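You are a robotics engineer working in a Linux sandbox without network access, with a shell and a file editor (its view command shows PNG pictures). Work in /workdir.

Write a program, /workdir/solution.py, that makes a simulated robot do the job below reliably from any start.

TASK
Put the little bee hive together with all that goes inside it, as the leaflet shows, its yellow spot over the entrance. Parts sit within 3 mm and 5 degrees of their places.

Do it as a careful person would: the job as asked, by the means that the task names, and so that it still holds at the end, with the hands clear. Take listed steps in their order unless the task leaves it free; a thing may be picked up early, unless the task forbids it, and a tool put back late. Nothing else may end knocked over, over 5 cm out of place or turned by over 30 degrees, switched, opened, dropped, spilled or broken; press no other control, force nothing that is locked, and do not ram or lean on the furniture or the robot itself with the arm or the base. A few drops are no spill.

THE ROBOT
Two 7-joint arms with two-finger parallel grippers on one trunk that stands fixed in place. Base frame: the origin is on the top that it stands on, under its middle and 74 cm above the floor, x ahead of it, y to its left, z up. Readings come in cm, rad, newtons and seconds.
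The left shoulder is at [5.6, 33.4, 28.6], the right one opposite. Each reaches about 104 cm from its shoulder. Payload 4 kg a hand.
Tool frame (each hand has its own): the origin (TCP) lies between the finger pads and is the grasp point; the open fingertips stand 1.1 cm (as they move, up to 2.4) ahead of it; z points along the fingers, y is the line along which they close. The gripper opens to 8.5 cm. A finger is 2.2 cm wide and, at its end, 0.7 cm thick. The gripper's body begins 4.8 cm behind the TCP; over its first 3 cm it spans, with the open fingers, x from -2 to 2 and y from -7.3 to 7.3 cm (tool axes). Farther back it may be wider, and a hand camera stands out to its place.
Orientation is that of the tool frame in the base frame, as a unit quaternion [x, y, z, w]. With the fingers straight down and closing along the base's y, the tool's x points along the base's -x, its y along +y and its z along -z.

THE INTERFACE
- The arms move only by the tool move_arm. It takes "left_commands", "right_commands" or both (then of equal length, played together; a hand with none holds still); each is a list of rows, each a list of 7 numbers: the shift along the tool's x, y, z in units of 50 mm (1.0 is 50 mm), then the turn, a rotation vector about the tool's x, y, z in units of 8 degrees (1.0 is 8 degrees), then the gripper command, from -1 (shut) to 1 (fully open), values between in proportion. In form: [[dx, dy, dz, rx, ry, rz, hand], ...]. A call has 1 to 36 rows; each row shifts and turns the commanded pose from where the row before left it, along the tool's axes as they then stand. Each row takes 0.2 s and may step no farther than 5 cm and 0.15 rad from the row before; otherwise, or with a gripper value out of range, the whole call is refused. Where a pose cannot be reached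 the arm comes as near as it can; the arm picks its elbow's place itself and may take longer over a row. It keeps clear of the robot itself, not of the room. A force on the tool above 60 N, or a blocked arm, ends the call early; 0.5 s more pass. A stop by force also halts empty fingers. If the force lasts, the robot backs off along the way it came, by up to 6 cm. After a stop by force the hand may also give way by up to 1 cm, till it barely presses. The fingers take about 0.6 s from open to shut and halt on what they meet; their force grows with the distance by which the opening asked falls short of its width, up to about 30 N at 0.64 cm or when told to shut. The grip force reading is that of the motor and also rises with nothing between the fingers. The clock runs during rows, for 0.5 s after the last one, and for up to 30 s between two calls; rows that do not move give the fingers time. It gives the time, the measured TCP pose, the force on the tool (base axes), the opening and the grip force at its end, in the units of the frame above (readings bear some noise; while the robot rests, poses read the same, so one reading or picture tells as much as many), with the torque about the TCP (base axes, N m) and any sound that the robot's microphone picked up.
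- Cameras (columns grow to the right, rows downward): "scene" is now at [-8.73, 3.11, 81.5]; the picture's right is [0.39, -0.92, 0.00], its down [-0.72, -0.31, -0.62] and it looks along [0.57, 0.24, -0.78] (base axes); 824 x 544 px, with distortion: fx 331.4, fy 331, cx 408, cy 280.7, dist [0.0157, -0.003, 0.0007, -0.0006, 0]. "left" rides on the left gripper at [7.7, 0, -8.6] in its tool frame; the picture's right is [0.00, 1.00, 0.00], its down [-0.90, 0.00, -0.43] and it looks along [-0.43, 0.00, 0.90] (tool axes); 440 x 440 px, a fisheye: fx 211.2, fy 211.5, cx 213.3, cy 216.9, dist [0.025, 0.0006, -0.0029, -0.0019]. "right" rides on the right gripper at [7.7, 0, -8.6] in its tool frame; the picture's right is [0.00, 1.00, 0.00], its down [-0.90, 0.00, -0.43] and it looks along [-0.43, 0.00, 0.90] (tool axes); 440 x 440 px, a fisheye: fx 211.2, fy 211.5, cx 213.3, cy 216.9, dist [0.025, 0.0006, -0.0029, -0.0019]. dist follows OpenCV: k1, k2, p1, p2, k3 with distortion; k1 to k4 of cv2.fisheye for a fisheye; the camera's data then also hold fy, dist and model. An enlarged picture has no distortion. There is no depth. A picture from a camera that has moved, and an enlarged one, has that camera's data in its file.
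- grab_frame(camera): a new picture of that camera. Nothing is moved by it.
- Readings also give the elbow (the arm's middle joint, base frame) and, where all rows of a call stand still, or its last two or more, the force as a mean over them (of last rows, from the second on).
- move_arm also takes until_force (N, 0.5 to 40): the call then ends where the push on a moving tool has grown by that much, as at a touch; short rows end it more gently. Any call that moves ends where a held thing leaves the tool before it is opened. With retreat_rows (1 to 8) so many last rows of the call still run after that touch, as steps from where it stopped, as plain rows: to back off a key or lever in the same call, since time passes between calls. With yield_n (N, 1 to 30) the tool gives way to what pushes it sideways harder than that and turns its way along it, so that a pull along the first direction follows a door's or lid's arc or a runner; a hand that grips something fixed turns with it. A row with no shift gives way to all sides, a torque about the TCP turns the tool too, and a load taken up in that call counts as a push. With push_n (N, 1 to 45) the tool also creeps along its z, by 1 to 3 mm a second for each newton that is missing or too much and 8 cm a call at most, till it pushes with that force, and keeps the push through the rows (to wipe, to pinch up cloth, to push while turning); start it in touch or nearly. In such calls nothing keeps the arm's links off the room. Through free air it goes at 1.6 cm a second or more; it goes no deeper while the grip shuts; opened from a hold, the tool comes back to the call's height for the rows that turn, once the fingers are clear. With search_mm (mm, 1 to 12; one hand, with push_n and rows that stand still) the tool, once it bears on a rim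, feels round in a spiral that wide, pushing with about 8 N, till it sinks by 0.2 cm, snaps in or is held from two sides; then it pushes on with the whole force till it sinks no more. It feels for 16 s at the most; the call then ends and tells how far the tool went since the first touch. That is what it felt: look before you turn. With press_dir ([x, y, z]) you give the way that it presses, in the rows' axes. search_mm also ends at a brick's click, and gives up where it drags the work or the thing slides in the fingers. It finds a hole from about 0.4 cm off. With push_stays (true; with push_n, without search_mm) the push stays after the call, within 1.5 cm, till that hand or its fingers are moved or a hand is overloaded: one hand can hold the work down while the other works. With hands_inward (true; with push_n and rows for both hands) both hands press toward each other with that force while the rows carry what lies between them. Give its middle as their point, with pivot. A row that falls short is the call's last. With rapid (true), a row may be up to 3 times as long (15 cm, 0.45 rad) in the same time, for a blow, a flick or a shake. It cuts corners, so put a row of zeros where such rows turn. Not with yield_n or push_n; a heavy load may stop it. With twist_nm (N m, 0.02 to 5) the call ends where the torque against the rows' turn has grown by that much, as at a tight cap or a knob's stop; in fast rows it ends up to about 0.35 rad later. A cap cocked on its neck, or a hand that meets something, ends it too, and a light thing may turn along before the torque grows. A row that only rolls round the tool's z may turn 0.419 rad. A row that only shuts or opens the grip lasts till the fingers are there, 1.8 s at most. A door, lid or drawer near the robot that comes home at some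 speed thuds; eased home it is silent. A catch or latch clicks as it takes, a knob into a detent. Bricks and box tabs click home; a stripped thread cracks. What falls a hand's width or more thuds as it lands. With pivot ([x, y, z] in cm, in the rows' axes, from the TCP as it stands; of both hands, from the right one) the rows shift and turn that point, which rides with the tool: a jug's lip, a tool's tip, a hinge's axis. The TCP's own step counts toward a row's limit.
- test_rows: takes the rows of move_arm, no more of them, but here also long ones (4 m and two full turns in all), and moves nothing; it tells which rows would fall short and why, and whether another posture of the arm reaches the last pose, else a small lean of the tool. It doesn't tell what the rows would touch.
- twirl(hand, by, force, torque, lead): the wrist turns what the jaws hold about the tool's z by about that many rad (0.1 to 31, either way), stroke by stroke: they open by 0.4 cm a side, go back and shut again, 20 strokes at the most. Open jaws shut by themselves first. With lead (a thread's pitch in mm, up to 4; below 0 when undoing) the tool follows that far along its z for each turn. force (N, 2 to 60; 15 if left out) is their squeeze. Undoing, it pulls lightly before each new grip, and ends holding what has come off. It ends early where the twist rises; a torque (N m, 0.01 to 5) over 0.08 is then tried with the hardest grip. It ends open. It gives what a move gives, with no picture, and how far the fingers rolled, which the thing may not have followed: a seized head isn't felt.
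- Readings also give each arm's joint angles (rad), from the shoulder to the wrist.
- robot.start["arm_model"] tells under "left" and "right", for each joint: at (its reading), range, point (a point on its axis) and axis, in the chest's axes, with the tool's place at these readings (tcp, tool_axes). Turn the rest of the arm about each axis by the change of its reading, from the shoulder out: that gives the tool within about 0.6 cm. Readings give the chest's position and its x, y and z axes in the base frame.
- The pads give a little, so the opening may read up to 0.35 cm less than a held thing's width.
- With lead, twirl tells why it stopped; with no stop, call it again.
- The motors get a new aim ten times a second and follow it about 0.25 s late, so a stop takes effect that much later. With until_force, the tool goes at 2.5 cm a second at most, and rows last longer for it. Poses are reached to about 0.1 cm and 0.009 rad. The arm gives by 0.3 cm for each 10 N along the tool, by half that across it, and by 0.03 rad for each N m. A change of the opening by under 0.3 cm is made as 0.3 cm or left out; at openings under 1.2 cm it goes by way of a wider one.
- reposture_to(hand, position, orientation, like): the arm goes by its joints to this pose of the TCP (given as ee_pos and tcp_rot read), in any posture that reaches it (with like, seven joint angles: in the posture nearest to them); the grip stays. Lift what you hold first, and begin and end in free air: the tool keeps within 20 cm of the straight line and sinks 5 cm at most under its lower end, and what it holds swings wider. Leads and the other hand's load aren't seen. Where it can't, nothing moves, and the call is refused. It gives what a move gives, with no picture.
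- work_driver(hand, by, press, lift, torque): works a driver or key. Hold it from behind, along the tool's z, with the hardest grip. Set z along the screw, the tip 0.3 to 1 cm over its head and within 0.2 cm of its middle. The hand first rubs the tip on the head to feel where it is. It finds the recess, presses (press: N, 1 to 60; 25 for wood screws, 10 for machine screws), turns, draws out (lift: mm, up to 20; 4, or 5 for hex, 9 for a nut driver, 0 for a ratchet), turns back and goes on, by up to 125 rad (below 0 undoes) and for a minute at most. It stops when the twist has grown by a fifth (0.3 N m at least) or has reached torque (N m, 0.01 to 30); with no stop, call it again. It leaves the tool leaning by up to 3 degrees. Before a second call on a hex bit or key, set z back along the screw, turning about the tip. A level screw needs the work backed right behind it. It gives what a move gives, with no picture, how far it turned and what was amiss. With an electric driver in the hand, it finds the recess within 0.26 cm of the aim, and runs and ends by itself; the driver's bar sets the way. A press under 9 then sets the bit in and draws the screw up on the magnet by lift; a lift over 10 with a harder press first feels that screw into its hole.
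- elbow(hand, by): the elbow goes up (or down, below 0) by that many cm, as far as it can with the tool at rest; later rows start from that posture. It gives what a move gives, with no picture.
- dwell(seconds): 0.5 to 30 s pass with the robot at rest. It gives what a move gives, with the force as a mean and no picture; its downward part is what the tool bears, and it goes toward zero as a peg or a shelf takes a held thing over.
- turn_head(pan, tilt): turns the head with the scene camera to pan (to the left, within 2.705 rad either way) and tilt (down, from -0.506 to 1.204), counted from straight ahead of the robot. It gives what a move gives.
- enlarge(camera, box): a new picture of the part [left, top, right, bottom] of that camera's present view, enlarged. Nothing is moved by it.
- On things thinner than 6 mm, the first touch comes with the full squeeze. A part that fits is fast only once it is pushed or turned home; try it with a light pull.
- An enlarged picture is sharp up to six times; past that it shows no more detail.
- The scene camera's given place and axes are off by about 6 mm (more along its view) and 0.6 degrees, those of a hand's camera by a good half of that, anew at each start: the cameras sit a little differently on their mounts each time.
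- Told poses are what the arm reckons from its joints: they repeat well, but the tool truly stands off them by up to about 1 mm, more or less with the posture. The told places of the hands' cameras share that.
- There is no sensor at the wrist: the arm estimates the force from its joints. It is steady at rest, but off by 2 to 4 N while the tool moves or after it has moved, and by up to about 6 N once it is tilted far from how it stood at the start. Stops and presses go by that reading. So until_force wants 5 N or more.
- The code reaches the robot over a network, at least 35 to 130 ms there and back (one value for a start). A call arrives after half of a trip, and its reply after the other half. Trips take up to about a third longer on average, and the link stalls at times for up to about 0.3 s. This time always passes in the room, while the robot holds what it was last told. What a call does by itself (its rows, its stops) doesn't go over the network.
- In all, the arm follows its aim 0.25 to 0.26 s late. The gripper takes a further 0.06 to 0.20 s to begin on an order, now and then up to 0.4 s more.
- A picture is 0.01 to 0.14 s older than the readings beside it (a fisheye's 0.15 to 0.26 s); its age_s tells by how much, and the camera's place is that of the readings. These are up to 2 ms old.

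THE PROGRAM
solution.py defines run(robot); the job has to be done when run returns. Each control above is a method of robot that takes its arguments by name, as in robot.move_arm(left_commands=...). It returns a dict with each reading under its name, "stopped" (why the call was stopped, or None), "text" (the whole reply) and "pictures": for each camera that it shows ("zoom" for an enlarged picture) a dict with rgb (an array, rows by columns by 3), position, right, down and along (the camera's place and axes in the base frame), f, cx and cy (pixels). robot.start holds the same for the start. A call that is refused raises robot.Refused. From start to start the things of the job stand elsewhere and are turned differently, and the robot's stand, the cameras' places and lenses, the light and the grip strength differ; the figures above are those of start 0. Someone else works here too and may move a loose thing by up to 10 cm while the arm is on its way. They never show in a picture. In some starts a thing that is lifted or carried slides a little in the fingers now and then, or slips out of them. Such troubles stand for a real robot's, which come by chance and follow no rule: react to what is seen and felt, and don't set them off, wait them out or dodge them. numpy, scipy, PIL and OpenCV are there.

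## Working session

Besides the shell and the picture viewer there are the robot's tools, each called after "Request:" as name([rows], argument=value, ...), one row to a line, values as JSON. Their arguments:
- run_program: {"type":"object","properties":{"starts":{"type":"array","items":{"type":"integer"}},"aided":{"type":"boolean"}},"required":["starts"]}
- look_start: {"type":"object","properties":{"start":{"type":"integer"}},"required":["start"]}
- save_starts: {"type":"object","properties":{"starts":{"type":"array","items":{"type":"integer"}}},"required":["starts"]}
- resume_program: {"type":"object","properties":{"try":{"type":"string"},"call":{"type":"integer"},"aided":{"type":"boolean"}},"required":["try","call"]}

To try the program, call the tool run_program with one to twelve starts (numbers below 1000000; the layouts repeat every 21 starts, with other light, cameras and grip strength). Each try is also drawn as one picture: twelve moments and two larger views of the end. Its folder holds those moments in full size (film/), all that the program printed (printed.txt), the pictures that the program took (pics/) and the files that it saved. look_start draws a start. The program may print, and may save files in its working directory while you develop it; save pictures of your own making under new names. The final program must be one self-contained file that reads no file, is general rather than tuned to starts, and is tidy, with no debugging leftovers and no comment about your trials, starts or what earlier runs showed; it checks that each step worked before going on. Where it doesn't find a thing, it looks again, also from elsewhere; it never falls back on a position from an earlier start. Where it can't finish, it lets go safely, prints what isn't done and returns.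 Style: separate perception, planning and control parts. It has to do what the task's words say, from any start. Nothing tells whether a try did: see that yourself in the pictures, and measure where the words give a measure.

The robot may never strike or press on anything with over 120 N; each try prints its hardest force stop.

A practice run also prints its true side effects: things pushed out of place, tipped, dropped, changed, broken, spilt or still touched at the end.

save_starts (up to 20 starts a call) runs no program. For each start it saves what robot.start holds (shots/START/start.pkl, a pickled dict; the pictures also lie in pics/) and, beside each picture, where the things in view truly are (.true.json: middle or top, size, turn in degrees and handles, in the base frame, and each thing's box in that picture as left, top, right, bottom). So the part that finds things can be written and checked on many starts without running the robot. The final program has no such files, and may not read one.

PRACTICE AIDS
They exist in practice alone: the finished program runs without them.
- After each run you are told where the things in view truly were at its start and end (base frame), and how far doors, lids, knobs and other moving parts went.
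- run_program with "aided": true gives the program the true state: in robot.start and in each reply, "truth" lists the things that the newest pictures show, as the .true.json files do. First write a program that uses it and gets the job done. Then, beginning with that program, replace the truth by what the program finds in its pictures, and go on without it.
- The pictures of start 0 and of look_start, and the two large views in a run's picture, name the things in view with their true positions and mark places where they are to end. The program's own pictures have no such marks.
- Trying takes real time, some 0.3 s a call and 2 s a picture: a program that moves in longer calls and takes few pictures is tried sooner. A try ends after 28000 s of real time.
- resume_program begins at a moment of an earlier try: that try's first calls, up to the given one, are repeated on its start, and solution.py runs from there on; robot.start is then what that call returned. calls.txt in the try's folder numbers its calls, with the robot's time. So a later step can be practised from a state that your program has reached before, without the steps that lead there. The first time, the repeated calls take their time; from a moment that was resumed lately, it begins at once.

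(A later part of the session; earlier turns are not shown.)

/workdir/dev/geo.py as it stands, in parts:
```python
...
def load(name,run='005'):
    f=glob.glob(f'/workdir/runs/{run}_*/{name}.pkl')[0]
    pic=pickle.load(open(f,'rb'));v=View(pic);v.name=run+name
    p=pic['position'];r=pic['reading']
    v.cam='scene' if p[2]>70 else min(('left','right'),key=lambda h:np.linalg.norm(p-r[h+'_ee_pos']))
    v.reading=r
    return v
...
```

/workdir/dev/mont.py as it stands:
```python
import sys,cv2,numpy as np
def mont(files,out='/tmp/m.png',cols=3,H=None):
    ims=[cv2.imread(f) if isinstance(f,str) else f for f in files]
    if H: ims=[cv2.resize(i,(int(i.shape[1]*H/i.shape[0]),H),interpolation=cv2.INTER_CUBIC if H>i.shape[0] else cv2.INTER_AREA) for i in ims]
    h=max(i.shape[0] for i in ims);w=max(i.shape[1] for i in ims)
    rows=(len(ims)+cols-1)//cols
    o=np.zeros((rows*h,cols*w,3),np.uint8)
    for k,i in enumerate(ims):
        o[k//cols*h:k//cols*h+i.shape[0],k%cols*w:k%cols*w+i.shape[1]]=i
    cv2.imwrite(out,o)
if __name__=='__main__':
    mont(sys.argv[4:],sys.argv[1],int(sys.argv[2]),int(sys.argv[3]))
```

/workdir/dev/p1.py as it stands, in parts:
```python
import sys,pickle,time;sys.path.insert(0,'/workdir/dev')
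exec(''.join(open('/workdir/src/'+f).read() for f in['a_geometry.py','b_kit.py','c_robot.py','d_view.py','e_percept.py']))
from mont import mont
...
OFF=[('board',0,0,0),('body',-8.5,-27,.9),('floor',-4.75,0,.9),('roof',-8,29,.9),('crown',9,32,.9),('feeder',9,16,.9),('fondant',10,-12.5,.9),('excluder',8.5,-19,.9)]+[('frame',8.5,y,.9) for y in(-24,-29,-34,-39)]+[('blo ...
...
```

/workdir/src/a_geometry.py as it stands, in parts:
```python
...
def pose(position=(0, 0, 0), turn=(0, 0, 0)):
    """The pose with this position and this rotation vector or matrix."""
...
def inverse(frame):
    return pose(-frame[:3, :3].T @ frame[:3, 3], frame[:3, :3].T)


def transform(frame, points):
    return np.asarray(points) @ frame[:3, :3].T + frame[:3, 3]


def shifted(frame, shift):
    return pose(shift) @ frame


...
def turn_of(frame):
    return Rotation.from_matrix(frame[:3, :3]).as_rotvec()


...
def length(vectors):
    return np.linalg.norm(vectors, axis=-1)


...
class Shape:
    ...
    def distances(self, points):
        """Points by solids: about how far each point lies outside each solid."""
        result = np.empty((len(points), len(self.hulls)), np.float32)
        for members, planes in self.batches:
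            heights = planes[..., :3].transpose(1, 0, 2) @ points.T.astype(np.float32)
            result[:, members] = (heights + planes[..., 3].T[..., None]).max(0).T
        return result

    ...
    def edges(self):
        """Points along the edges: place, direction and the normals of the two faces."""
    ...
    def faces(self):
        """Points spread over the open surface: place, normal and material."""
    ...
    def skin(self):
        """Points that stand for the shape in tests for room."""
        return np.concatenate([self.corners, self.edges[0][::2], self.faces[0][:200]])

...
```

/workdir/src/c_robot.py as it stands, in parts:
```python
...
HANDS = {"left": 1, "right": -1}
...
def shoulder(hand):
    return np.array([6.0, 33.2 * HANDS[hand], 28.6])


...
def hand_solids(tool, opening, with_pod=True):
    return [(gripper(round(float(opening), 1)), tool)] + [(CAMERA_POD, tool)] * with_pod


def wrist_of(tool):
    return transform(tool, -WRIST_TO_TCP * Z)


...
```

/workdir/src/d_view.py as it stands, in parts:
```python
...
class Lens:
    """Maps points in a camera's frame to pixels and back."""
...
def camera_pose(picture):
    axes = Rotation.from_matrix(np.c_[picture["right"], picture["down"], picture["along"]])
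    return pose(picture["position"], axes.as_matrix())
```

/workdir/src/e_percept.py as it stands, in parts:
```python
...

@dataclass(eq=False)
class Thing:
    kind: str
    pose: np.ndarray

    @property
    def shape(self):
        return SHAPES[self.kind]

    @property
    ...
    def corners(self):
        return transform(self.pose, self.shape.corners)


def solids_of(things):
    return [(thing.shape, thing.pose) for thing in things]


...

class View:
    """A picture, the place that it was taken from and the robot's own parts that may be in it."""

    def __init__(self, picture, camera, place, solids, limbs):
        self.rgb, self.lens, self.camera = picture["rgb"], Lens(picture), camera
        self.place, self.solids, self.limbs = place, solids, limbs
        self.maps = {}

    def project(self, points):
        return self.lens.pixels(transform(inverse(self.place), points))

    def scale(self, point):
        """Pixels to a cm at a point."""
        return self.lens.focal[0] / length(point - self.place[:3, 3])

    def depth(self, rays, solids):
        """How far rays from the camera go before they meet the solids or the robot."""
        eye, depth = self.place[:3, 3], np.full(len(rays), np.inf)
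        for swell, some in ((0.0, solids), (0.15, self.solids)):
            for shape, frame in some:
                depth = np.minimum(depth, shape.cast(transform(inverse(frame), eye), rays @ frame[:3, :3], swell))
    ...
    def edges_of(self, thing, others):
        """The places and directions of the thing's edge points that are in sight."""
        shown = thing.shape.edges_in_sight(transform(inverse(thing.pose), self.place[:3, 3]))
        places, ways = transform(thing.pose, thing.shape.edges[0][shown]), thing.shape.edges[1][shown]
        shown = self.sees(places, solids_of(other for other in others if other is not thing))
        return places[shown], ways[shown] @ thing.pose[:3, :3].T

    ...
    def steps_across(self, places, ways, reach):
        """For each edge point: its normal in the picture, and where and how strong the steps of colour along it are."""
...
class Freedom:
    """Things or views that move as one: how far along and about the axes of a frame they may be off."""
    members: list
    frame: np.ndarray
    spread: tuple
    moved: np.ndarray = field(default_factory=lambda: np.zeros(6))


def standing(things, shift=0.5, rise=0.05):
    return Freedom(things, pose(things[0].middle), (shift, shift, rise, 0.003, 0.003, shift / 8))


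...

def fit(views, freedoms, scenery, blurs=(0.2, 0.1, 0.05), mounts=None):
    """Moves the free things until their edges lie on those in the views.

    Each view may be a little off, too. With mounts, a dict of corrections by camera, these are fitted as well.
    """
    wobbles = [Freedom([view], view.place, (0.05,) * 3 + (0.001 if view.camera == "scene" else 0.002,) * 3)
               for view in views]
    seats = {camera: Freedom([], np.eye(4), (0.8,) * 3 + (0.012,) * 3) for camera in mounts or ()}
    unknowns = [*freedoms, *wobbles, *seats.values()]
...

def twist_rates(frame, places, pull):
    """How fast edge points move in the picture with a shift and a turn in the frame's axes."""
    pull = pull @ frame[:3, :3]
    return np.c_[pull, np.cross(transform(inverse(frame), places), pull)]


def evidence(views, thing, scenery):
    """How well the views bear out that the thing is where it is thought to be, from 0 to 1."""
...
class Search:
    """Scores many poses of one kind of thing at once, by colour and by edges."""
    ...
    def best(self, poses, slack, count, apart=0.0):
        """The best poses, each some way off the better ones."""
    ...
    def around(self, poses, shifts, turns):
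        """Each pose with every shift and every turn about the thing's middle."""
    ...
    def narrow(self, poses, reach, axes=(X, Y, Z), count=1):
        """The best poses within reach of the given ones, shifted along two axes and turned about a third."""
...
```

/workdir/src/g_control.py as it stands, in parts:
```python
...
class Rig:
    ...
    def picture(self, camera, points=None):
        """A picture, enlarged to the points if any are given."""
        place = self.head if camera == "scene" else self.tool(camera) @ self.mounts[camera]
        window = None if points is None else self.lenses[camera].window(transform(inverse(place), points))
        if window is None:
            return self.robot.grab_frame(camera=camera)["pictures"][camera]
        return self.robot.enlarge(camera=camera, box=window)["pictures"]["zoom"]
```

```bash
cd /workdir/src; python3 - <<'EOF'
s=open('e_percept.py').read()
s=s.replace('''    """A picture, the place that it was taken from and the robot's own parts that may be in it."""

    def __init__(self, picture, camera, place, solids, limbs):
        self.rgb, self.lens, self.camera = picture["rgb"], Lens(picture), camera
        self.place, self.solids, self.limbs = place, solids, limbs
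        self.maps = {}
''','''    """A picture, the place that it was taken from and the robot's own parts that may be in it."""

    def __init__(self, picture, mount, solids, limbs):
        self.rgb, self.lens, self.told = picture["rgb"], Lens(picture), camera_pose(picture)
        self.mount, self.solids, self.limbs = mount, solids, limbs
        self.wobble = np.eye(4)  # how far the arm or head stood off its told pose
        self.maps = {}

    @property
    def place(self):
        return self.told @ self.mount.error @ self.wobble
''')
s=s.replace('''class View:
''','''@dataclass(eq=False)
class Mount:
    """How a camera truly sits against its told place, and how far its bearer may turn off its own."""
    play: float
    error: np.ndarray = field(default_factory=lambda: np.eye(4))


class View:
''')
a=s.index('def fit(');b=s.index('def twist_rates')
s=s[:a]+'''def fit(views, freedoms, scenery, blurs=(0.2, 0.1, 0.05), calibrate=False):
    """Moves the free things, and the views a little, until the things' edges lie on those in the pictures."""
    for view in views:
        view.wobble = np.eye(4)
    mounts = list(dict.fromkeys(view.mount for view in views)) if calibrate else []
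    spreads = ([freedom.spread for freedom in freedoms] + [(0.05,) * 3 + (view.mount.play,) * 3 for view in views]
               + [(0.8,) * 3 + (0.012,) * 3] * len(mounts))
    slots = {id(unknown): 6 * k + np.arange(6) for k, unknown in enumerate([*freedoms, *views, *mounts])}
    firmness = 1 / np.concatenate(spreads) ** 2
    moved = np.zeros(len(firmness))
    for blur in blurs:
        readings = []
        for view, freedom in product(views, freedoms):
            cameras = [view, view.mount] if calibrate else [view]
            for thing in freedom.things:
                places, ways = view.edges_of(thing, scenery)
                if len(places) < 6:
                    continue
                scale, pixels = view.scale(places.mean(0)), view.project(places)
                normals, where, strength = view.steps_across(places, ways, max(3, 3 * blur * scale))
                pull = np.stack([((view.project(places + 1e-3 * axis) - pixels) * normals).sum(1) * 1e3
                                 for axis in (X, Y, Z)], 1)
                rates = np.hstack([twist_rates(freedom.frame, places, pull)]
                                  + [-twist_rates(view.place, places, pull)] * len(cameras))
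                readings.append((np.concatenate([slots[id(unknown)] for unknown in (freedom, *cameras)]),
                                 rates, where, strength, max(0.8, blur * scale)))
        change = solve_edges(readings, firmness, moved)
        moved += change
        motion = lambda unknown: pose(*change[slots[id(unknown)]].reshape(2, 3))
        for freedom in freedoms:
            for thing in freedom.things:
                thing.pose = freedom.frame @ motion(freedom) @ inverse(freedom.frame) @ thing.pose
        for view in views:
            view.wobble = view.wobble @ motion(view)
        for mount in mounts:
            mount.error = mount.error @ motion(mount)


def solve_edges(readings, firmness, moved):
    """Least squares in which each edge point is drawn to the steps of colour near it."""
    change = np.zeros(len(moved))
    for _ in range(8):
        normal, right = np.diag(firmness), -firmness * (moved + change)
        for slots, rates, where, strength, width in readings:
            miss = where - (rates @ change[slots])[:, None]
            share = strength * np.exp(-0.5 * (miss / width) ** 2)
            share /= (share.sum(1, keepdims=True) + 0.1) * 5 * width ** 2
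            normal[np.ix_(slots, slots)] += rates.T @ (rates * share.sum(1, keepdims=True))
            right[slots] += rates.T @ (share * miss).sum(1)
        change += np.linalg.solve(normal, right)
    return change


'''+s[b:]
s=s.replace('''    """Things or views that move as one: how far along and about the axes of a frame they may be off."""
    members: list
    frame: np.ndarray
    spread: tuple
    moved: np.ndarray = field(default_factory=lambda: np.zeros(6))
''','''    """Things that move as one, and how far along and about the axes of a frame they may be off."""
    things: list
    frame: np.ndarray
    spread: tuple
''')
s+='''
    def resting(self, area, lies, height_at):
        """Likely poses of the thing within an area, in one of the ways that it may lie."""
        step = np.clip(self.shape.radius / 4, 0.7, 2.5)
        spots = np.array(list(product(*(np.arange(low, high, step) for low, high in np.transpose(area)))))
        headings = int(np.clip(1.3 * self.shape.radius / step, 3, 15)) * 4
        shifts = np.c_[spots, height_at(spots)]
        poses = self.around(np.array(lies), shifts, np.outer(np.arange(headings) * 2 * np.pi / headings, Z))
        poses = self.best(self.best(poses, None, 4000), step, 14, apart=1.5 * step)
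        return self.narrow(poses, step, count=6)


def overlaps(thing, scenery):
    return gap(solids_of([thing]), solids_of(other for other in scenery if other is not thing), 0) < -0.25


def choose(views, thing, poses, freedom_of, scenery, along=()):
    """Fits the thing from each pose, leaves it at the best and returns the evidence for that."""
    others = [other for freedom in along for other in freedom.things]
    before, results = [other.pose for other in others], []
    for start in poses:
        thing.pose = start
        fit(views, [freedom_of(thing), *along], scenery)
        score = evidence(views, thing, scenery) * (0.4 if overlaps(thing, scenery) else 1)
        results.append((score, thing.pose, [other.pose for other in others], [view.wobble for view in views]))
        for other, frame in zip(others, before):
            other.pose = frame
    score, thing.pose, frames, wobbles = max(results, key=lambda result: result[0])
    for other, frame in zip(others, frames):
        other.pose = frame
    for view, wobble in zip(views, wobbles):
        view.wobble = wobble
    return score


def without(things, *left_out):
    return [thing for thing in things if thing not in left_out]


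def relocate(views, thing, scenery, reach, freedom_of=lambda thing: standing([thing]), axes=(X, Y, Z), along=()):
    """Looks for the thing near where it is thought to be. Returns the evidence."""
    found = Search(views, thing.kind, without(scenery, thing)).narrow(thing.pose[None], reach, axes, count=2)
    return choose(views, thing, [thing.pose, *found], freedom_of, scenery, along)


def find(views, kind, scenery, area, height_at, lies=(np.eye(4),)):
    """Looks for one more thing of a kind in an area. Returns the best guess and the evidence."""
    thing = Thing(kind, np.eye(4))
    poses = Search(views, kind, scenery).resting(area, lies, height_at)
    return thing, choose(views, thing, poses, lambda thing: standing([thing], rise=0.1 * len(views)),
                         [*scenery, thing])
'''
open('e_percept.py','w').write(s)
s=open('a_geometry.py').read()
s=s.replace('''np.concatenate([self.corners, self.edges[0][::2], self.faces[0][:200]])''','''np.concatenate([*(hull.points for hull in self.hulls), self.edges[0][::2], self.faces[0][:200]])''')
s+='''

def gap(some, others, enough):
    """The least distance between two lists of (shape, pose), below 0 where they overlap; at most enough."""
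    least = enough
    for one, other in product(some, others):
        if length(transform(one[1], one[0].middle) - transform(other[1], other[0].middle)) \\
                > one[0].radius + other[0].radius + enough:
            continue
        for (probe, probe_pose), (shape, frame) in ((one, other), (other, one)):
            points = transform(inverse(frame) @ probe_pose, probe.skin)
            points = points[((points > shape.low - enough) & (points < shape.high + enough)).all(1)]
            if len(points):
                least = min(least, shape.distances(points).min())
    return least
'''
open('a_geometry.py','w').write(s)
EOF
cat > /workdir/dev/p2.py <<'EOF'
from p1 import *
def L2(s):
    d=pickle.load(open(f'/workdir/runs/011_start{s}/log.pkl','rb'));V=[]
    M={'left':Mount(.002),'right':Mount(.002),'scene':Mount(.0007)}
    for e in d['log']:
        e['pic']['rgb']=cv2.imdecode(e['pic']['rgb'],1);r=e['reading'];cam=e['cam']
        tools={h:pose(r[h+'_ee_pos'],Rotation.from_quat(r[h+'_tcp_rot']).as_matrix()) for h in HANDS}
        solids=[s for h in HANDS for s in hand_solids(tools[h],r[h+'_grip_width'],h!=cam)]
        limbs=np.concatenate([np.linspace(r[h+'_elbow'],e,10) for h in HANDS for e in(shoulder(h),wrist_of(tools[h]))])
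        v=View(e['pic'],M[cam],solids,limbs);v.tag=e['tag'];V.append(v)
    return V,[Thing(k,pose(d['O']+(x,y,z))) for k,x,y,z in OFF],M
def err(t,T):
    tt=min([x for x in T if x.kind==t.kind],key=lambda x:length(x.middle-t.middle));return t.middle-tt.middle
if __name__=='__main__':
  for s in map(int,sys.argv[1:]):
    t0=time.time()
    V,T,M=L2(s);head=[V[1]];hands=V[4:10];found=[];ev=[]
    for k in('body','crown','feeder','floor','roof'):
        t,e=find(head,k,found,((42,-35),(80,62)),lambda p:np.full(len(p),.9));found.append(t);ev.append(e)
    old=[t.middle for t in found]
    ev2=[relocate(hands,t,found,4) for t in found]
    shift=np.median([t.middle-o for t,o in zip(found,old)],0)
    M['scene'].error=inverse(head[0].told)@shifted(head[0].told,shift)
    views=head+hands
    fit(views,[standing([t],rise=.02) for t in found],found,(.4,.25,.12,.06),True);t1=time.time()
    board,eb=find(views,'board',found,((45,-15),(80,40)),lambda p:np.zeros(len(p)));found.append(board);ev3=[eb]
    area=(board.corners.min(0)[:2],board.corners.max(0)[:2])
    for k in('fondant','excluder','frame','frame','frame','frame','block','plug','cork'):
        t,e=find([V[1],V[4],V[5]],k,found,area,lambda p:np.full(len(p),.9));found.append(t);ev3.append(e)
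    t2=time.time()
    fit(views,[standing([t],rise=.2 if t.kind=='plug' else .02) for t in found],found,(.12,.06,.04),True)
    E=np.array([err(t,T) for t in found])
    print(s,'t %.0f %.0f %.0f'%(t1-t0,t2-t1,time.time()-t2),np.array(ev),np.array(ev2),np.array(ev3),'\n   mean',E.mean(0),'max',np.abs(E).max(0),found[np.abs(E).max(1).argmax()].kind,'yaw',np.abs([np.degrees(turn_of(t.pose)[2]) for t in found if t.kind in('body','floor','crown')]).max().round(2),'minev %.2f'%min(evidence(views,t,found) for t in found),[M[c].error[:3,3] for c in M])
EOF
cd ../dev; export OMP_NUM_THREADS=1 OPENBLAS_NUM_THREADS=1; (python3 p2.py 5 6 7 8 9 10 > /tmp/o1 2>&1 &  python3 p2.py 11 12 13 14 15 16 > /tmp/o2 2>&1; wait); cat /tmp/o1 /tmp/o2
```

```text
5 t 11 23 1 [0.89 0.81 0.91 0.83 0.92] [0.76 0.8  0.81 0.76 0.84] [0.73 0.7  0.29 0.82 0.85 0.82 0.81 0.89 0.68 0.88] 
   mean [0.04 0.02 0.07] max [0.16 0.09 0.22] body yaw 0.2 minev 0.65 [array([0.12, 0.44, 0.14]), array([-0.23,  0.04,  0.44]), array([ 0.07,  0.02, -0.86])]
6 t 11 25 1 [0.88 0.77 0.94 0.81 0.83] [0.76 0.83 0.8  0.7  0.74] [0.68 0.67 0.62 0.83 0.9  0.83 0.81 0.86 0.73 0.88] 
   mean [0.22 0.06 0.13] max [3.22 0.12 0.22] excluder yaw 0.12 minev 0.44 [array([ 0.01, -0.02,  0.14]), array([ 0.32, -0.29, -0.08]), array([ 0.9 ,  0.56, -0.79])]
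7 t 12 23 1 [0.9  0.62 0.95 0.84 0.82] [0.77 0.43 0.67 0.62 0.54] [0.66 0.72 0.68 0.86 0.78 0.37 0.34 0.9  0.7  0.87] 
   mean [ 0.34 -4.31 -0.08] max [ 5.2  62.44  0.32] crown yaw 90.73 minev 0.47 [array([ 0.45,  0.09, -0.78]), array([-0.11, -0.23, -0.32]), array([0.27, 0.03, 0.34])]
8 t 11 24 1 [0.88 0.83 0.93 0.87 0.88] [0.76 0.87 0.81 0.7  0.76] [0.73 0.73 0.72 0.83 0.82 0.86 0.81 0.89 0.73 0.85] 
   mean [ 0.02  0.09 -0.14] max [0.11 0.16 0.24] excluder yaw 0.12 minev 0.67 [array([ 0.4, -0.1, -0. ]), array([-0.19, -0.06, -0.33]), array([0.13, 0.16, 0.63])]
9 t 12 24 1 [0.81 0.76 0.86 0.76 0.81] [0.81 0.81 0.78 0.74 0.76] [0.69 0.73 0.29 0.86 0.87 0.88 0.87 0.89 0.72 0.89] 
   mean [-0.08 -0.12  0.14] max [0.15 0.2  0.35] body yaw 0.19 minev 0.62 [array([-0.07, -0.19, -0.39]), array([-0.16, -0.15, -0.1 ]), array([0.27, 0.17, 0.73])]
10 t 12 25 1 [0.89 0.83 0.89 0.84 0.89] [0.54 0.77 0.72 0.61 0.75] [0.64 0.72 0.68 0.78 0.85 0.85 0.81 0.9  0.67 0.85] 
   mean [ 0.03  0.07 -0.08] max [0.15 0.17 0.2 ] frame yaw 0.27 minev 0.60 [array([-0.09,  0.07, -0.13]), array([0.15, 0.05, 0.8 ]), array([ 0.32,  0.21, -0.38])]
11 t 11 22 1 [0.81 0.64 0.83 0.72 0.72] [0.6  0.72 0.8  0.65 0.77] [0.73 0.75 0.57 0.77 0.83 0.85 0.81 0.83 0.7  0.85] 
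   mean [ 0.14 -0.08  0.19] max [3.15 0.12 0.44] excluder yaw 0.09 minev 0.46 [array([ 0.28,  0.2 , -0.1 ]), array([ 0.  ,  0.37, -0.84]), array([ 0.43, -0.24,  0.56])]
12 t 11 24 1 [0.83 0.75 0.86 0.78 0.8 ] [0.6  0.75 0.77 0.65 0.66] [0.74 0.71 0.27 0.81 0.86 0.83 0.83 0.87 0.68 0.85] 
   mean [ 0.02 -0.08  0.14] max [0.06 0.13 0.33] body yaw 0.13 minev 0.62 [array([ 0.09, -0.16, -0.38]), array([-0.32, -0.01, -0.57]), array([-0.19, -0.11,  0.28])]
13 t 12 23 1 [0.87 0.74 0.84 0.72 0.81] [0.78 0.83 0.83 0.69 0.8 ] [0.71 0.77 0.76 0.78 0.85 0.83 0.86 0.82 0.66 0.84] 
   mean [ 0.04 -0.   -0.03] max [0.07 0.05 0.23] excluder yaw 0.11 minev 0.63 [array([-0.18,  0.11, -0.1 ]), array([-0.03,  0.18, -0.18]), array([ 0.37,  0.57, -0.21])]
14 t 11 24 1 [0.9  0.8  0.9  0.84 0.86] [0.78 0.63 0.62 0.67 0.7 ] [0.73 0.76 0.64 0.81 0.84 0.86 0.81 0.86 0.71 0.85] 
   mean [ 0.24 -0.03  0.06] max [2.61 0.07 0.19] excluder yaw 0.17 minev 0.48 [array([-0.09, -0.51, -0.61]), array([0.46, 0.01, 0.01]), array([ 0.59, -0.21,  0.75])]
15 t 12 24 1 [0.85 0.58 0.87 0.81 0.84] [0.72 0.42 0.7  0.69 0.75] [0.28 0.72 0.62 0.88 0.86 0.86 0.85 0.86 0.73 0.84] 
   mean [ 0.65 -4.21  0.22] max [ 5.54 62.39  0.45] crown yaw 91.12 minev 0.48 [array([ 0.13,  0.01, -0.21]), array([0.33, 0.18, 0.25]), array([-0.47,  0.55, -0.14])]
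16 t 12 25 1 [0.86 0.75 0.88 0.79 0.84] [0.66 0.83 0.81 0.74 0.81] [0.65 0.8  0.7  0.79 0.86 0.82 0.79 0.9  0.7  0.86] 
   mean [ 0.02 -0.03  0.09] max [0.06 0.08 0.17] fondant yaw 0.07 minev 0.65 [array([ 0.34,  0.28, -0.04]), array([0.19, 0.25, 0.07]), array([ 0.51, -0.06,  0.93])]
```

```bash
cd /workdir; ls -la . src dev runs | head -120; wc -l src/*
```

```text
.:
total 60
drwxr-xr-x  8 agent agent  4096 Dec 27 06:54 .
drwxr-xr-x 22 root  root   4096 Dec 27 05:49 ..
drwxr-xr-x  2 agent agent  4096 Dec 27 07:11 dev
drwxr-xr-x  2 agent agent  4096 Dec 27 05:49 pics
drwxr-xr-x 26 agent agent  4096 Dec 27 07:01 runs
drwxr-xr-x 22 agent agent  4096 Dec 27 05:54 shots
-rw-r--r--  1 agent agent 28320 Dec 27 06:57 solution.py
drwxr-xr-x  2 agent agent  4096 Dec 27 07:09 src
drwxr-xr-x  3 agent agent  4096 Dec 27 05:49 start0

dev:
total 132
drwxr-xr-x 2 agent agent 4096 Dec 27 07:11 .
drwxr-xr-x 8 agent agent 4096 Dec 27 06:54 ..
-rw-r--r-- 1 agent agent 1158 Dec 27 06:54 col1.py
-rw-r--r-- 1 agent agent  772 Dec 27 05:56 e1.py
-rw-r--r-- 1 agent agent 2492 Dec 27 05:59 e2.py
-rw-r--r-- 1 agent agent 2600 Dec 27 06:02 e3.py
-rw-r--r-- 1 agent agent 2333 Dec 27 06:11 e4.py
-rw-r--r-- 1 agent agent 5018 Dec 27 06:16 e5.py
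-rw-r--r-- 1 agent agent  841 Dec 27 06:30 e6.py
-rw-r--r-- 1 agent agent 6256 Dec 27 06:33 e7.py
-rw-r--r-- 1 agent agent 3356 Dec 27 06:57 e8.py
-rw-r--r-- 1 agent agent 4075 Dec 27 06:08 fit1.py
-rw-r--r-- 1 agent agent  492 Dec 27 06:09 fit2.py
-rw-r--r-- 1 agent agent  342 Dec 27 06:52 fit3.py
-rw-r--r-- 1 agent agent 8937 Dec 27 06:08 geo.py
-rw-r--r-- 1 agent agent 1266 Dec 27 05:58 kin0.py
-rw-r--r-- 1 agent agent 2097 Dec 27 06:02 lib0.py
-rw-r--r-- 1 agent agent 2140 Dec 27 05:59 lib1.py
-rw-r--r-- 1 agent agent  647 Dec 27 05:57 mont.py
-rw-r--r-- 1 agent agent  377 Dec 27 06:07 o1.py
-rw-r--r-- 1 agent agent  572 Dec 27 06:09 o2.py
-rw-r--r-- 1 agent agent 2916 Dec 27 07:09 p1.py
-rw-r--r-- 1 agent agent 2407 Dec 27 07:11 p2.py
-rw-r--r-- 1 agent agent 4801 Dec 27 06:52 pmodel.py
-rw-r--r-- 1 agent agent 5710 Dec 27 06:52 state.pkl
-rw-r--r-- 1 agent agent 5596 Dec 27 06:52 state_old.pkl

runs:
total 104
drwxr-xr-x 26 agent agent 4096 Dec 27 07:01 .
drwxr-xr-x  8 agent agent 4096 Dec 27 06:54 ..
drwxr-xr-x  3 agent agent 4096 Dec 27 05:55 002_start1
drwxr-xr-x  4 agent agent 4096 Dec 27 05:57 003_start0
drwxr-xr-x  4 agent agent 4096 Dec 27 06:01 004_start0
drwxr-xr-x  4 agent agent 4096 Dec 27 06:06 005_start0
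drwxr-xr-x  4 agent agent 4096 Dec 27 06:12 006_start0
drwxr-xr-x  4 agent agent 4096 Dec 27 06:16 007_start0
drwxr-xr-x  4 agent agent 4096 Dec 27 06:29 008_start0
drwxr-xr-x  4 agent agent 4096 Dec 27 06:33 009_start0
drwxr-xr-x  4 agent agent 4096 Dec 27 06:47 010_start1
drwxr-xr-x  4 agent agent 4096 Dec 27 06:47 010_start2
drwxr-xr-x  4 agent agent 4096 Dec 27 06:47 010_start3
drwxr-xr-x  4 agent agent 4096 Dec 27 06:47 010_start4
drwxr-xr-x  4 agent agent 4096 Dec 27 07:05 011_start10
drwxr-xr-x  4 agent agent 4096 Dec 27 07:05 011_start11
drwxr-xr-x  4 agent agent 4096 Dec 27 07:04 011_start12
drwxr-xr-x  4 agent agent 4096 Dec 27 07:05 011_start13
drwxr-xr-x  4 agent agent 4096 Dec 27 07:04 011_start14
drwxr-xr-x  4 agent agent 4096 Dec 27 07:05 011_start15
drwxr-xr-x  4 agent agent 4096 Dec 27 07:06 011_start16
drwxr-xr-x  4 agent agent 4096 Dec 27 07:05 011_start5
drwxr-xr-x  4 agent agent 4096 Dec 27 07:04 011_start6
drwxr-xr-x  4 agent agent 4096 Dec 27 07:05 011_start7
drwxr-xr-x  4 agent agent 4096 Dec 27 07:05 011_start8
drwxr-xr-x  4 agent agent 4096 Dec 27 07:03 011_start9

src:
total 64
drwxr-xr-x 2 agent agent  4096 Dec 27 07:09 .
drwxr-xr-x 8 agent agent  4096 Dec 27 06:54 ..
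-rw-r--r-- 1 agent agent  9376 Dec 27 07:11 a_geometry.py
-rw-r--r-- 1 agent agent  4545 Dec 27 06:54 b_kit.py
-rw-r--r-- 1 agent agent  2957 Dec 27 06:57 c_robot.py
-rw-r--r-- 1 agent agent  2972 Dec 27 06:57 d_view.py
-rw-r--r-- 1 agent agent 19789 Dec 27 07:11 e_percept.py
-rw-r--r-- 1 agent agent  5884 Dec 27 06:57 g_control.py
  211 src/a_geometry.py
  105 src/b_kit.py
   76 src/c_robot.py
   60 src/d_view.py
  398 src/e_percept.py
  117 src/g_control.py
  967 total
```

```bash
cd /workdir; cat src/a_geometry.py src/b_kit.py
```

```text
"""Puts a little bee hive together with two arms and three cameras.

Lengths are in cm and angles in rad. A pose is a 4 x 4 matrix in the base frame.
The sections are: geometry, the kit, perception, planning, control and the job.
"""
from dataclasses import dataclass, field
from functools import cached_property, lru_cache
from itertools import product

import cv2
import numpy as np
from scipy.spatial import ConvexHull
from scipy.spatial.transform import Rotation

# ======================================================================== geometry

X, Y, Z = np.eye(3)


def pose(position=(0, 0, 0), turn=(0, 0, 0)):
    """The pose with this position and this rotation vector or matrix."""
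    turn = np.asarray(turn, float)
    result = np.eye(4)
    result[:3, :3] = turn if turn.ndim == 2 else cv2.Rodrigues(turn)[0]
    result[:3, 3] = position
    return result


def inverse(frame):
    return pose(-frame[:3, :3].T @ frame[:3, 3], frame[:3, :3].T)


def transform(frame, points):
    return np.asarray(points) @ frame[:3, :3].T + frame[:3, 3]


def shifted(frame, shift):
    return pose(shift) @ frame


def turned(frame, turn, pivot):
    """The frame after a turn about a point."""
    return pose(pivot, turn) @ pose(-np.asarray(pivot)) @ frame


def turn_of(frame):
    return Rotation.from_matrix(frame[:3, :3]).as_rotvec()


def angle_between(one, other):
    return np.linalg.norm(turn_of(inverse(one) @ other))


def length(vectors):
    return np.linalg.norm(vectors, axis=-1)


def unit(vectors):
    return vectors / (length(vectors)[..., None] + 1e-12)


def span(half, middle=0.0):
    return middle - half, middle + half


def steps(reach, step):
    """Evenly spaced values from -reach to reach, with 0 among them."""
    count = int(round(reach / step))
    return np.arange(-count, count + 1) * step


def box(xs, ys, zs, material):
    return np.array(list(product(xs, ys, zs)), float), material


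def prism(axis, ends, section, material):
    """A convex section drawn along an axis (0, 1 or 2)."""
    return np.array([np.insert(corner, axis, end) for end in ends
                     for corner in np.asarray(section, float)]), material


def circle(radius, middle=(0, 0), corners=24):
    angles = np.arange(corners) * 2 * np.pi / corners
    return radius * np.c_[np.cos(angles), np.sin(angles)] + middle


def rounded_box(half_x, half_y, height, radius, material):
    ways = unit(np.array([way for way in product((0, 1), repeat=3) if 0 < sum(way) < 3], float))
    corner = np.array([half_x, half_y, height / 2]) - radius + radius * ways
    return np.concatenate([corner * signs for signs in product((-1, 1), repeat=3)]) + Z * height / 2, material


class Shape:
    """A union of convex solids, each given by its corners and its material."""

    def __init__(self, solids):
        self.hulls = [ConvexHull(corners) for corners, _ in solids]
        self.materials = np.array([material for _, material in solids])
        planes = [hull.equations[np.unique(hull.equations.round(4) + 0.0, axis=0, return_index=True)[1]]
                  for hull in self.hulls]
        self.batches = []
        for count in sorted({len(each) for each in planes}):
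            members = [k for k, each in enumerate(planes) if len(each) == count]
            self.batches.append((members, np.array([planes[k] for k in members], np.float32)))
        corners = np.concatenate([corners for corners, _ in solids])
        self.corners = corners[ConvexHull(corners).vertices]
        self.low, self.high = corners.min(0), corners.max(0)
        self.middle = (self.low + self.high) / 2
        self.radius = length(corners - self.middle).max()

    def distances(self, points):
        """Points by solids: about how far each point lies outside each solid."""
        result = np.empty((len(points), len(self.hulls)), np.float32)
        for members, planes in self.batches:
            heights = planes[..., :3].transpose(1, 0, 2) @ points.T.astype(np.float32)
            result[:, members] = (heights + planes[..., 3].T[..., None]).max(0).T
        return result

    def solid_at(self, points):
        distances = self.distances(points)
        return np.where(distances.min(1) < 0, distances.argmin(1), -1)

    def cast(self, origin, rays, swell=0.0):
        """How far each unit ray goes before it meets the shape."""
        depth = np.full(len(rays), np.inf, np.float32)
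        offset = self.middle - origin
        near = np.flatnonzero(offset @ offset - (rays @ offset) ** 2 < (self.radius + 2 * abs(swell)) ** 2)
        for _, planes in self.batches if len(near) else ():
            room = (swell - planes[..., 3] - planes[..., :3] @ origin.astype(np.float32)).T[..., None]
            rate = planes[..., :3].transpose(1, 0, 2) @ rays[near].T.astype(np.float32)
            rate[np.abs(rate) < 1e-7] = 1e-7
            reach = room / rate
            enter, leave = np.where(rate < 0, reach, 0).max(0), np.where(rate > 0, reach, np.inf).min(0)
            depth[near] = np.minimum(depth[near], np.where(enter < leave, enter, np.inf).min(0))
        return depth

    @cached_property
    def edges(self):
        """Points along the edges: place, direction and the normals of the two faces."""
        spacing = np.clip(self.radius / 25, 0.2, 1.0)
        rows = []
        for k, hull in enumerate(self.hulls):
            normals = hull.equations[:, :3]
            for face, (corners, neighbours) in enumerate(zip(hull.simplices, hull.neighbors)):
                for opposite, other in enumerate(neighbours):
                    if other > face and normals[face] @ normals[other] < 0.9995:
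                        start, end = hull.points[np.delete(corners, opposite)]
                        count = max(1, round(length(end - start) / spacing))
                        rows += [(start + (end - start) * (i + 0.5) / count, unit(end - start),
                                  normals[face], normals[other], (k, k, k)) for i in range(count)]
        place, way, one, two, owner = np.array(rows).transpose(1, 0, 2)
        owner = owner[:, 0].astype(int)
        beside, other_side, beyond = (self.solid_at(place + 0.03 * shift)
                                      for shift in (one - two, two - one, one + two))
        alike = lambda solid: (solid >= 0) & (solid != owner) & (self.materials[solid] == self.materials[owner])
        seam = (alike(beside) & (other_side < 0) | alike(other_side) & (beside < 0)) & (beyond < 0)
        buried = (beside >= 0) & (other_side >= 0) & (beyond >= 0)
        keep = ~(seam & ((one * two).sum(1) < 0.8)) & ~buried
        return place[keep], way[keep], one[keep], two[keep]

    @cached_property
    def faces(self):
        """Points spread over the open surface: place, normal and material."""
        random = np.random.default_rng(0)
        triangles = np.concatenate([hull.points[hull.simplices] for hull in self.hulls])
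        normals = np.concatenate([hull.equations[:, :3] for hull in self.hulls])
        materials = np.repeat(self.materials, [len(hull.simplices) for hull in self.hulls])
        areas = length(np.cross(triangles[:, 1] - triangles[:, 0], triangles[:, 2] - triangles[:, 0]))
        chosen = random.choice(len(areas), 900, p=areas / areas.sum())
        place = np.einsum("nk,nkd->nd", random.dirichlet((1, 1, 1), len(chosen)), triangles[chosen])
        bare = self.solid_at(place + 0.02 * normals[chosen]) < 0
        return place[bare], normals[chosen][bare], materials[chosen][bare]

    @cached_property
    def skin(self):
        """Points that stand for the shape in tests for room."""
        return np.concatenate([*(hull.points for hull in self.hulls), self.edges[0][::2], self.faces[0][:200]])

    def in_sight(self, eye, points):
        """Which of the shape's own points it does not hide from the eye."""
        rays = points - eye
        return self.cast(eye, unit(rays), -0.002) > length(rays) - 0.06

    def edges_in_sight(self, eye, among=slice(None)):
        """Creases that face the eye and the outlines of round faces."""
        place, _, one, two = (each[among] for each in self.edges)
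        first, second = ((eye - place) * one).sum(1) > 0, ((eye - place) * two).sum(1) > 0
        shown = np.where((one * two).sum(1) < 0.8, first | second, first != second)
        shown[shown] = self.in_sight(eye, place[shown])
        return shown

    def faces_in_sight(self, eye, among=slice(None)):
        place, normal, _ = (each[among] for each in self.faces)
        shown = (unit(eye - place) * normal).sum(1) > 0.15
        shown[shown] = self.in_sight(eye, place[shown])
        return shown


def gap(some, others, enough):
    """The least distance between two lists of (shape, pose), below 0 where they overlap; at most enough."""
    least = enough
    for one, other in product(some, others):
        if length(transform(one[1], one[0].middle) - transform(other[1], other[0].middle)) \
                > one[0].radius + other[0].radius + enough:
            continue
        for (probe, probe_pose), (shape, frame) in ((one, other), (other, one)):
            points = transform(inverse(frame) @ probe_pose, probe.skin)
            points = points[((points > shape.low - enough) & (points < shape.high + enough)).all(1)]
            if len(points):
                least = min(least, shape.distances(points).min())
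    return least


# ======================================================================== the kit
# Each part has its origin under its middle; x points to the hive's front, z up.

SIDES = (-1, 1)
FRAME_SLOTS = (1.3, -1.4, -4.1, -6.8)
GROOVE, FEEDER_SLOT, ENTRANCE = 3.1, 6.0, -4.45
SMALL_HOLE, BIG_HOLE = -2.75, 5.0
BOARD_HEIGHT = 0.9


def floor_solids():
    middle, rim = -1.25, (1.2, 2.6)
    cleat = np.array([(0.08, 1.2), (0.08, 2.8), (0.52, 3.53), (1.02, 3.53), (1.02, 1.2)])
    solids = [box(span(8.75), span(10.6), (0, 1.2), "cream"),
              box(span(0.6, middle - 5.8), span(9.5), rim, "cream"),
              box(span(0.6, middle + 5.8), (-9.5, ENTRANCE - 3.1), rim, "cream"),
              box(span(0.6, middle + 5.8), (ENTRANCE + 3.1, 9.5), rim, "cream"),
              prism(1, span(5), cleat * (-1, 1) + (middle - 6.4, 0), "cream"),
              prism(1, (2, 7), cleat + (middle + 6.4, 0), "cream")]
    for side in SIDES:
        solids += [box(span(5.2, middle), span(0.6, side * 8.9), rim, "cream"),
                   prism(0, span(3, middle), (cleat + (9.5, 0)) * (side, 1), "cream")]
    return solids


def block_solids():
    return [box(span(0.6), span(3), (0.77, 1.4), "red"),
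            *(box(span(0.6), (side * 0.9, side * 3), (0, 0.77), "red") for side in SIDES)]


def body_solids():
    cuts = [-9.5, *(edge for y in sorted((*FRAME_SLOTS, FEEDER_SLOT)) for edge in span(0.79, y)), 9.5]
    rail = np.array([(0.25, 0), (0.25, 9.85), (0.4, 10), (0.57, 10), (0.57, 0)])
    solids = [prism(0, (6.3, 6.41), circle(1.7, (ENTRANCE, 4.5)), "yellow")]
    for side in SIDES:
        lining = span(0.3, side * 5.5)
        solids += [box(span(5.2), span(0.6, side * 8.9), (0, 10), "blue"),
                   box(span(0.3, side * 6.1), span(9.5), (0, 10), "blue"),
                   box(lining, span(9.5), (0, 9.35), "wood")]
        solids += [prism(0, lining, [(a, 9.35), (a, 9.8), (a + 0.2 * (a > -9), 10),
                                     (b - 0.2 * (b < 9), 10), (b, 9.8), (b, 9.35)], "wood")
                   for a, b in zip(cuts[::2], cuts[1::2])]
        solids += [prism(0, span(0.2, side * 5), rail * (way, 1) + (GROOVE, 0), "wood") for way in SIDES]
    return solids


def excluder_solids():
    return [box(span(5.1), span(0.2), (10.6, 12.1), "green"),
            box(span(4.2), span(0.2), (0, 1.6), "green"),
            box(span(4.2), span(0.19), (1.6, 10.6), "grid"),
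            *(box(span(0.45, side * 4.65), span(0.2), (0, 10.6), "green") for side in SIDES)]


def frame_solids():
    return [box(span(5.7), span(0.7), (8.6, 10.1), "wood"),
            box(span(4.23), span(0.69), (0, 0.6), "wood"),
            box(span(4.23), span(0.15), (0.6, 8.6), "wax"),
            *(box((side * 4.23, side * 4.76), span(0.69), (0, 8.6), "wood") for side in SIDES)]


def feeder_solids():
    solids = [box(span(5), span(2.1), (0, 0.35), "orange")]
    for side in SIDES:
        solids += [box(span(5), span(0.15, side * 1.95), (0.35, 7.5), "orange"),
                   box(span(0.15, side * 4.85), span(1.8), (0.35, 7.5), "orange"),
                   box(span(0.35, side * 5.35), span(0.7), (6, 7.5), "orange")]
    return solids


def crown_solids():
    solids = [box(span(5.8), span(8.9), (1.2, 1.77), "wood"),
              prism(2, (1.7, 1.78), circle(0.68, (0, SMALL_HOLE)), "hole"),
              prism(2, (1.7, 1.78), circle(1.17, (0, BIG_HOLE)), "hole")]
    for side in SIDES:
        solids += [box(span(0.3, side * 6.1), span(9.5), (0, 3.7), "wood"),
                   box(span(5.8), span(0.3, side * 9.2), (0, 3.7), "wood")]
    return solids


def stopper_solids(stem, cap, neck, height, material):
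    return [prism(2, (0, neck), circle(stem), material), prism(2, (neck, height), circle(cap), material)]


def roof_solids():
    return [box(span(7.19), span(10.28), (0, 4.57), "cream"),
            box(span(7.19), span(10.28), (4.57, 5.17), "tin"),
            box(span(0.88), span(5.9), (5.17, 7.2), "cream")]


SHAPES = {
    "board": Shape([box(span(16), span(43), (0, BOARD_HEIGHT), "slate")]),
    "floor": Shape(floor_solids()),
    "block": Shape(block_solids()),
    "body": Shape(body_solids()),
    "excluder": Shape(excluder_solids()),
    "frame": Shape(frame_solids()),
    "feeder": Shape(feeder_solids()),
    "fondant": Shape([rounded_box(4.45, 1.6, 6.8, 0.3, "white")]),
    "crown": Shape(crown_solids()),
    "cork": Shape(stopper_solids(1.13, 1.6, 0.7, 2.1, "wood")),
    "plug": Shape(stopper_solids(0.6, 1.1, 2.5, 3.8, "yellow")),
    "roof": Shape(roof_solids()),
}
```

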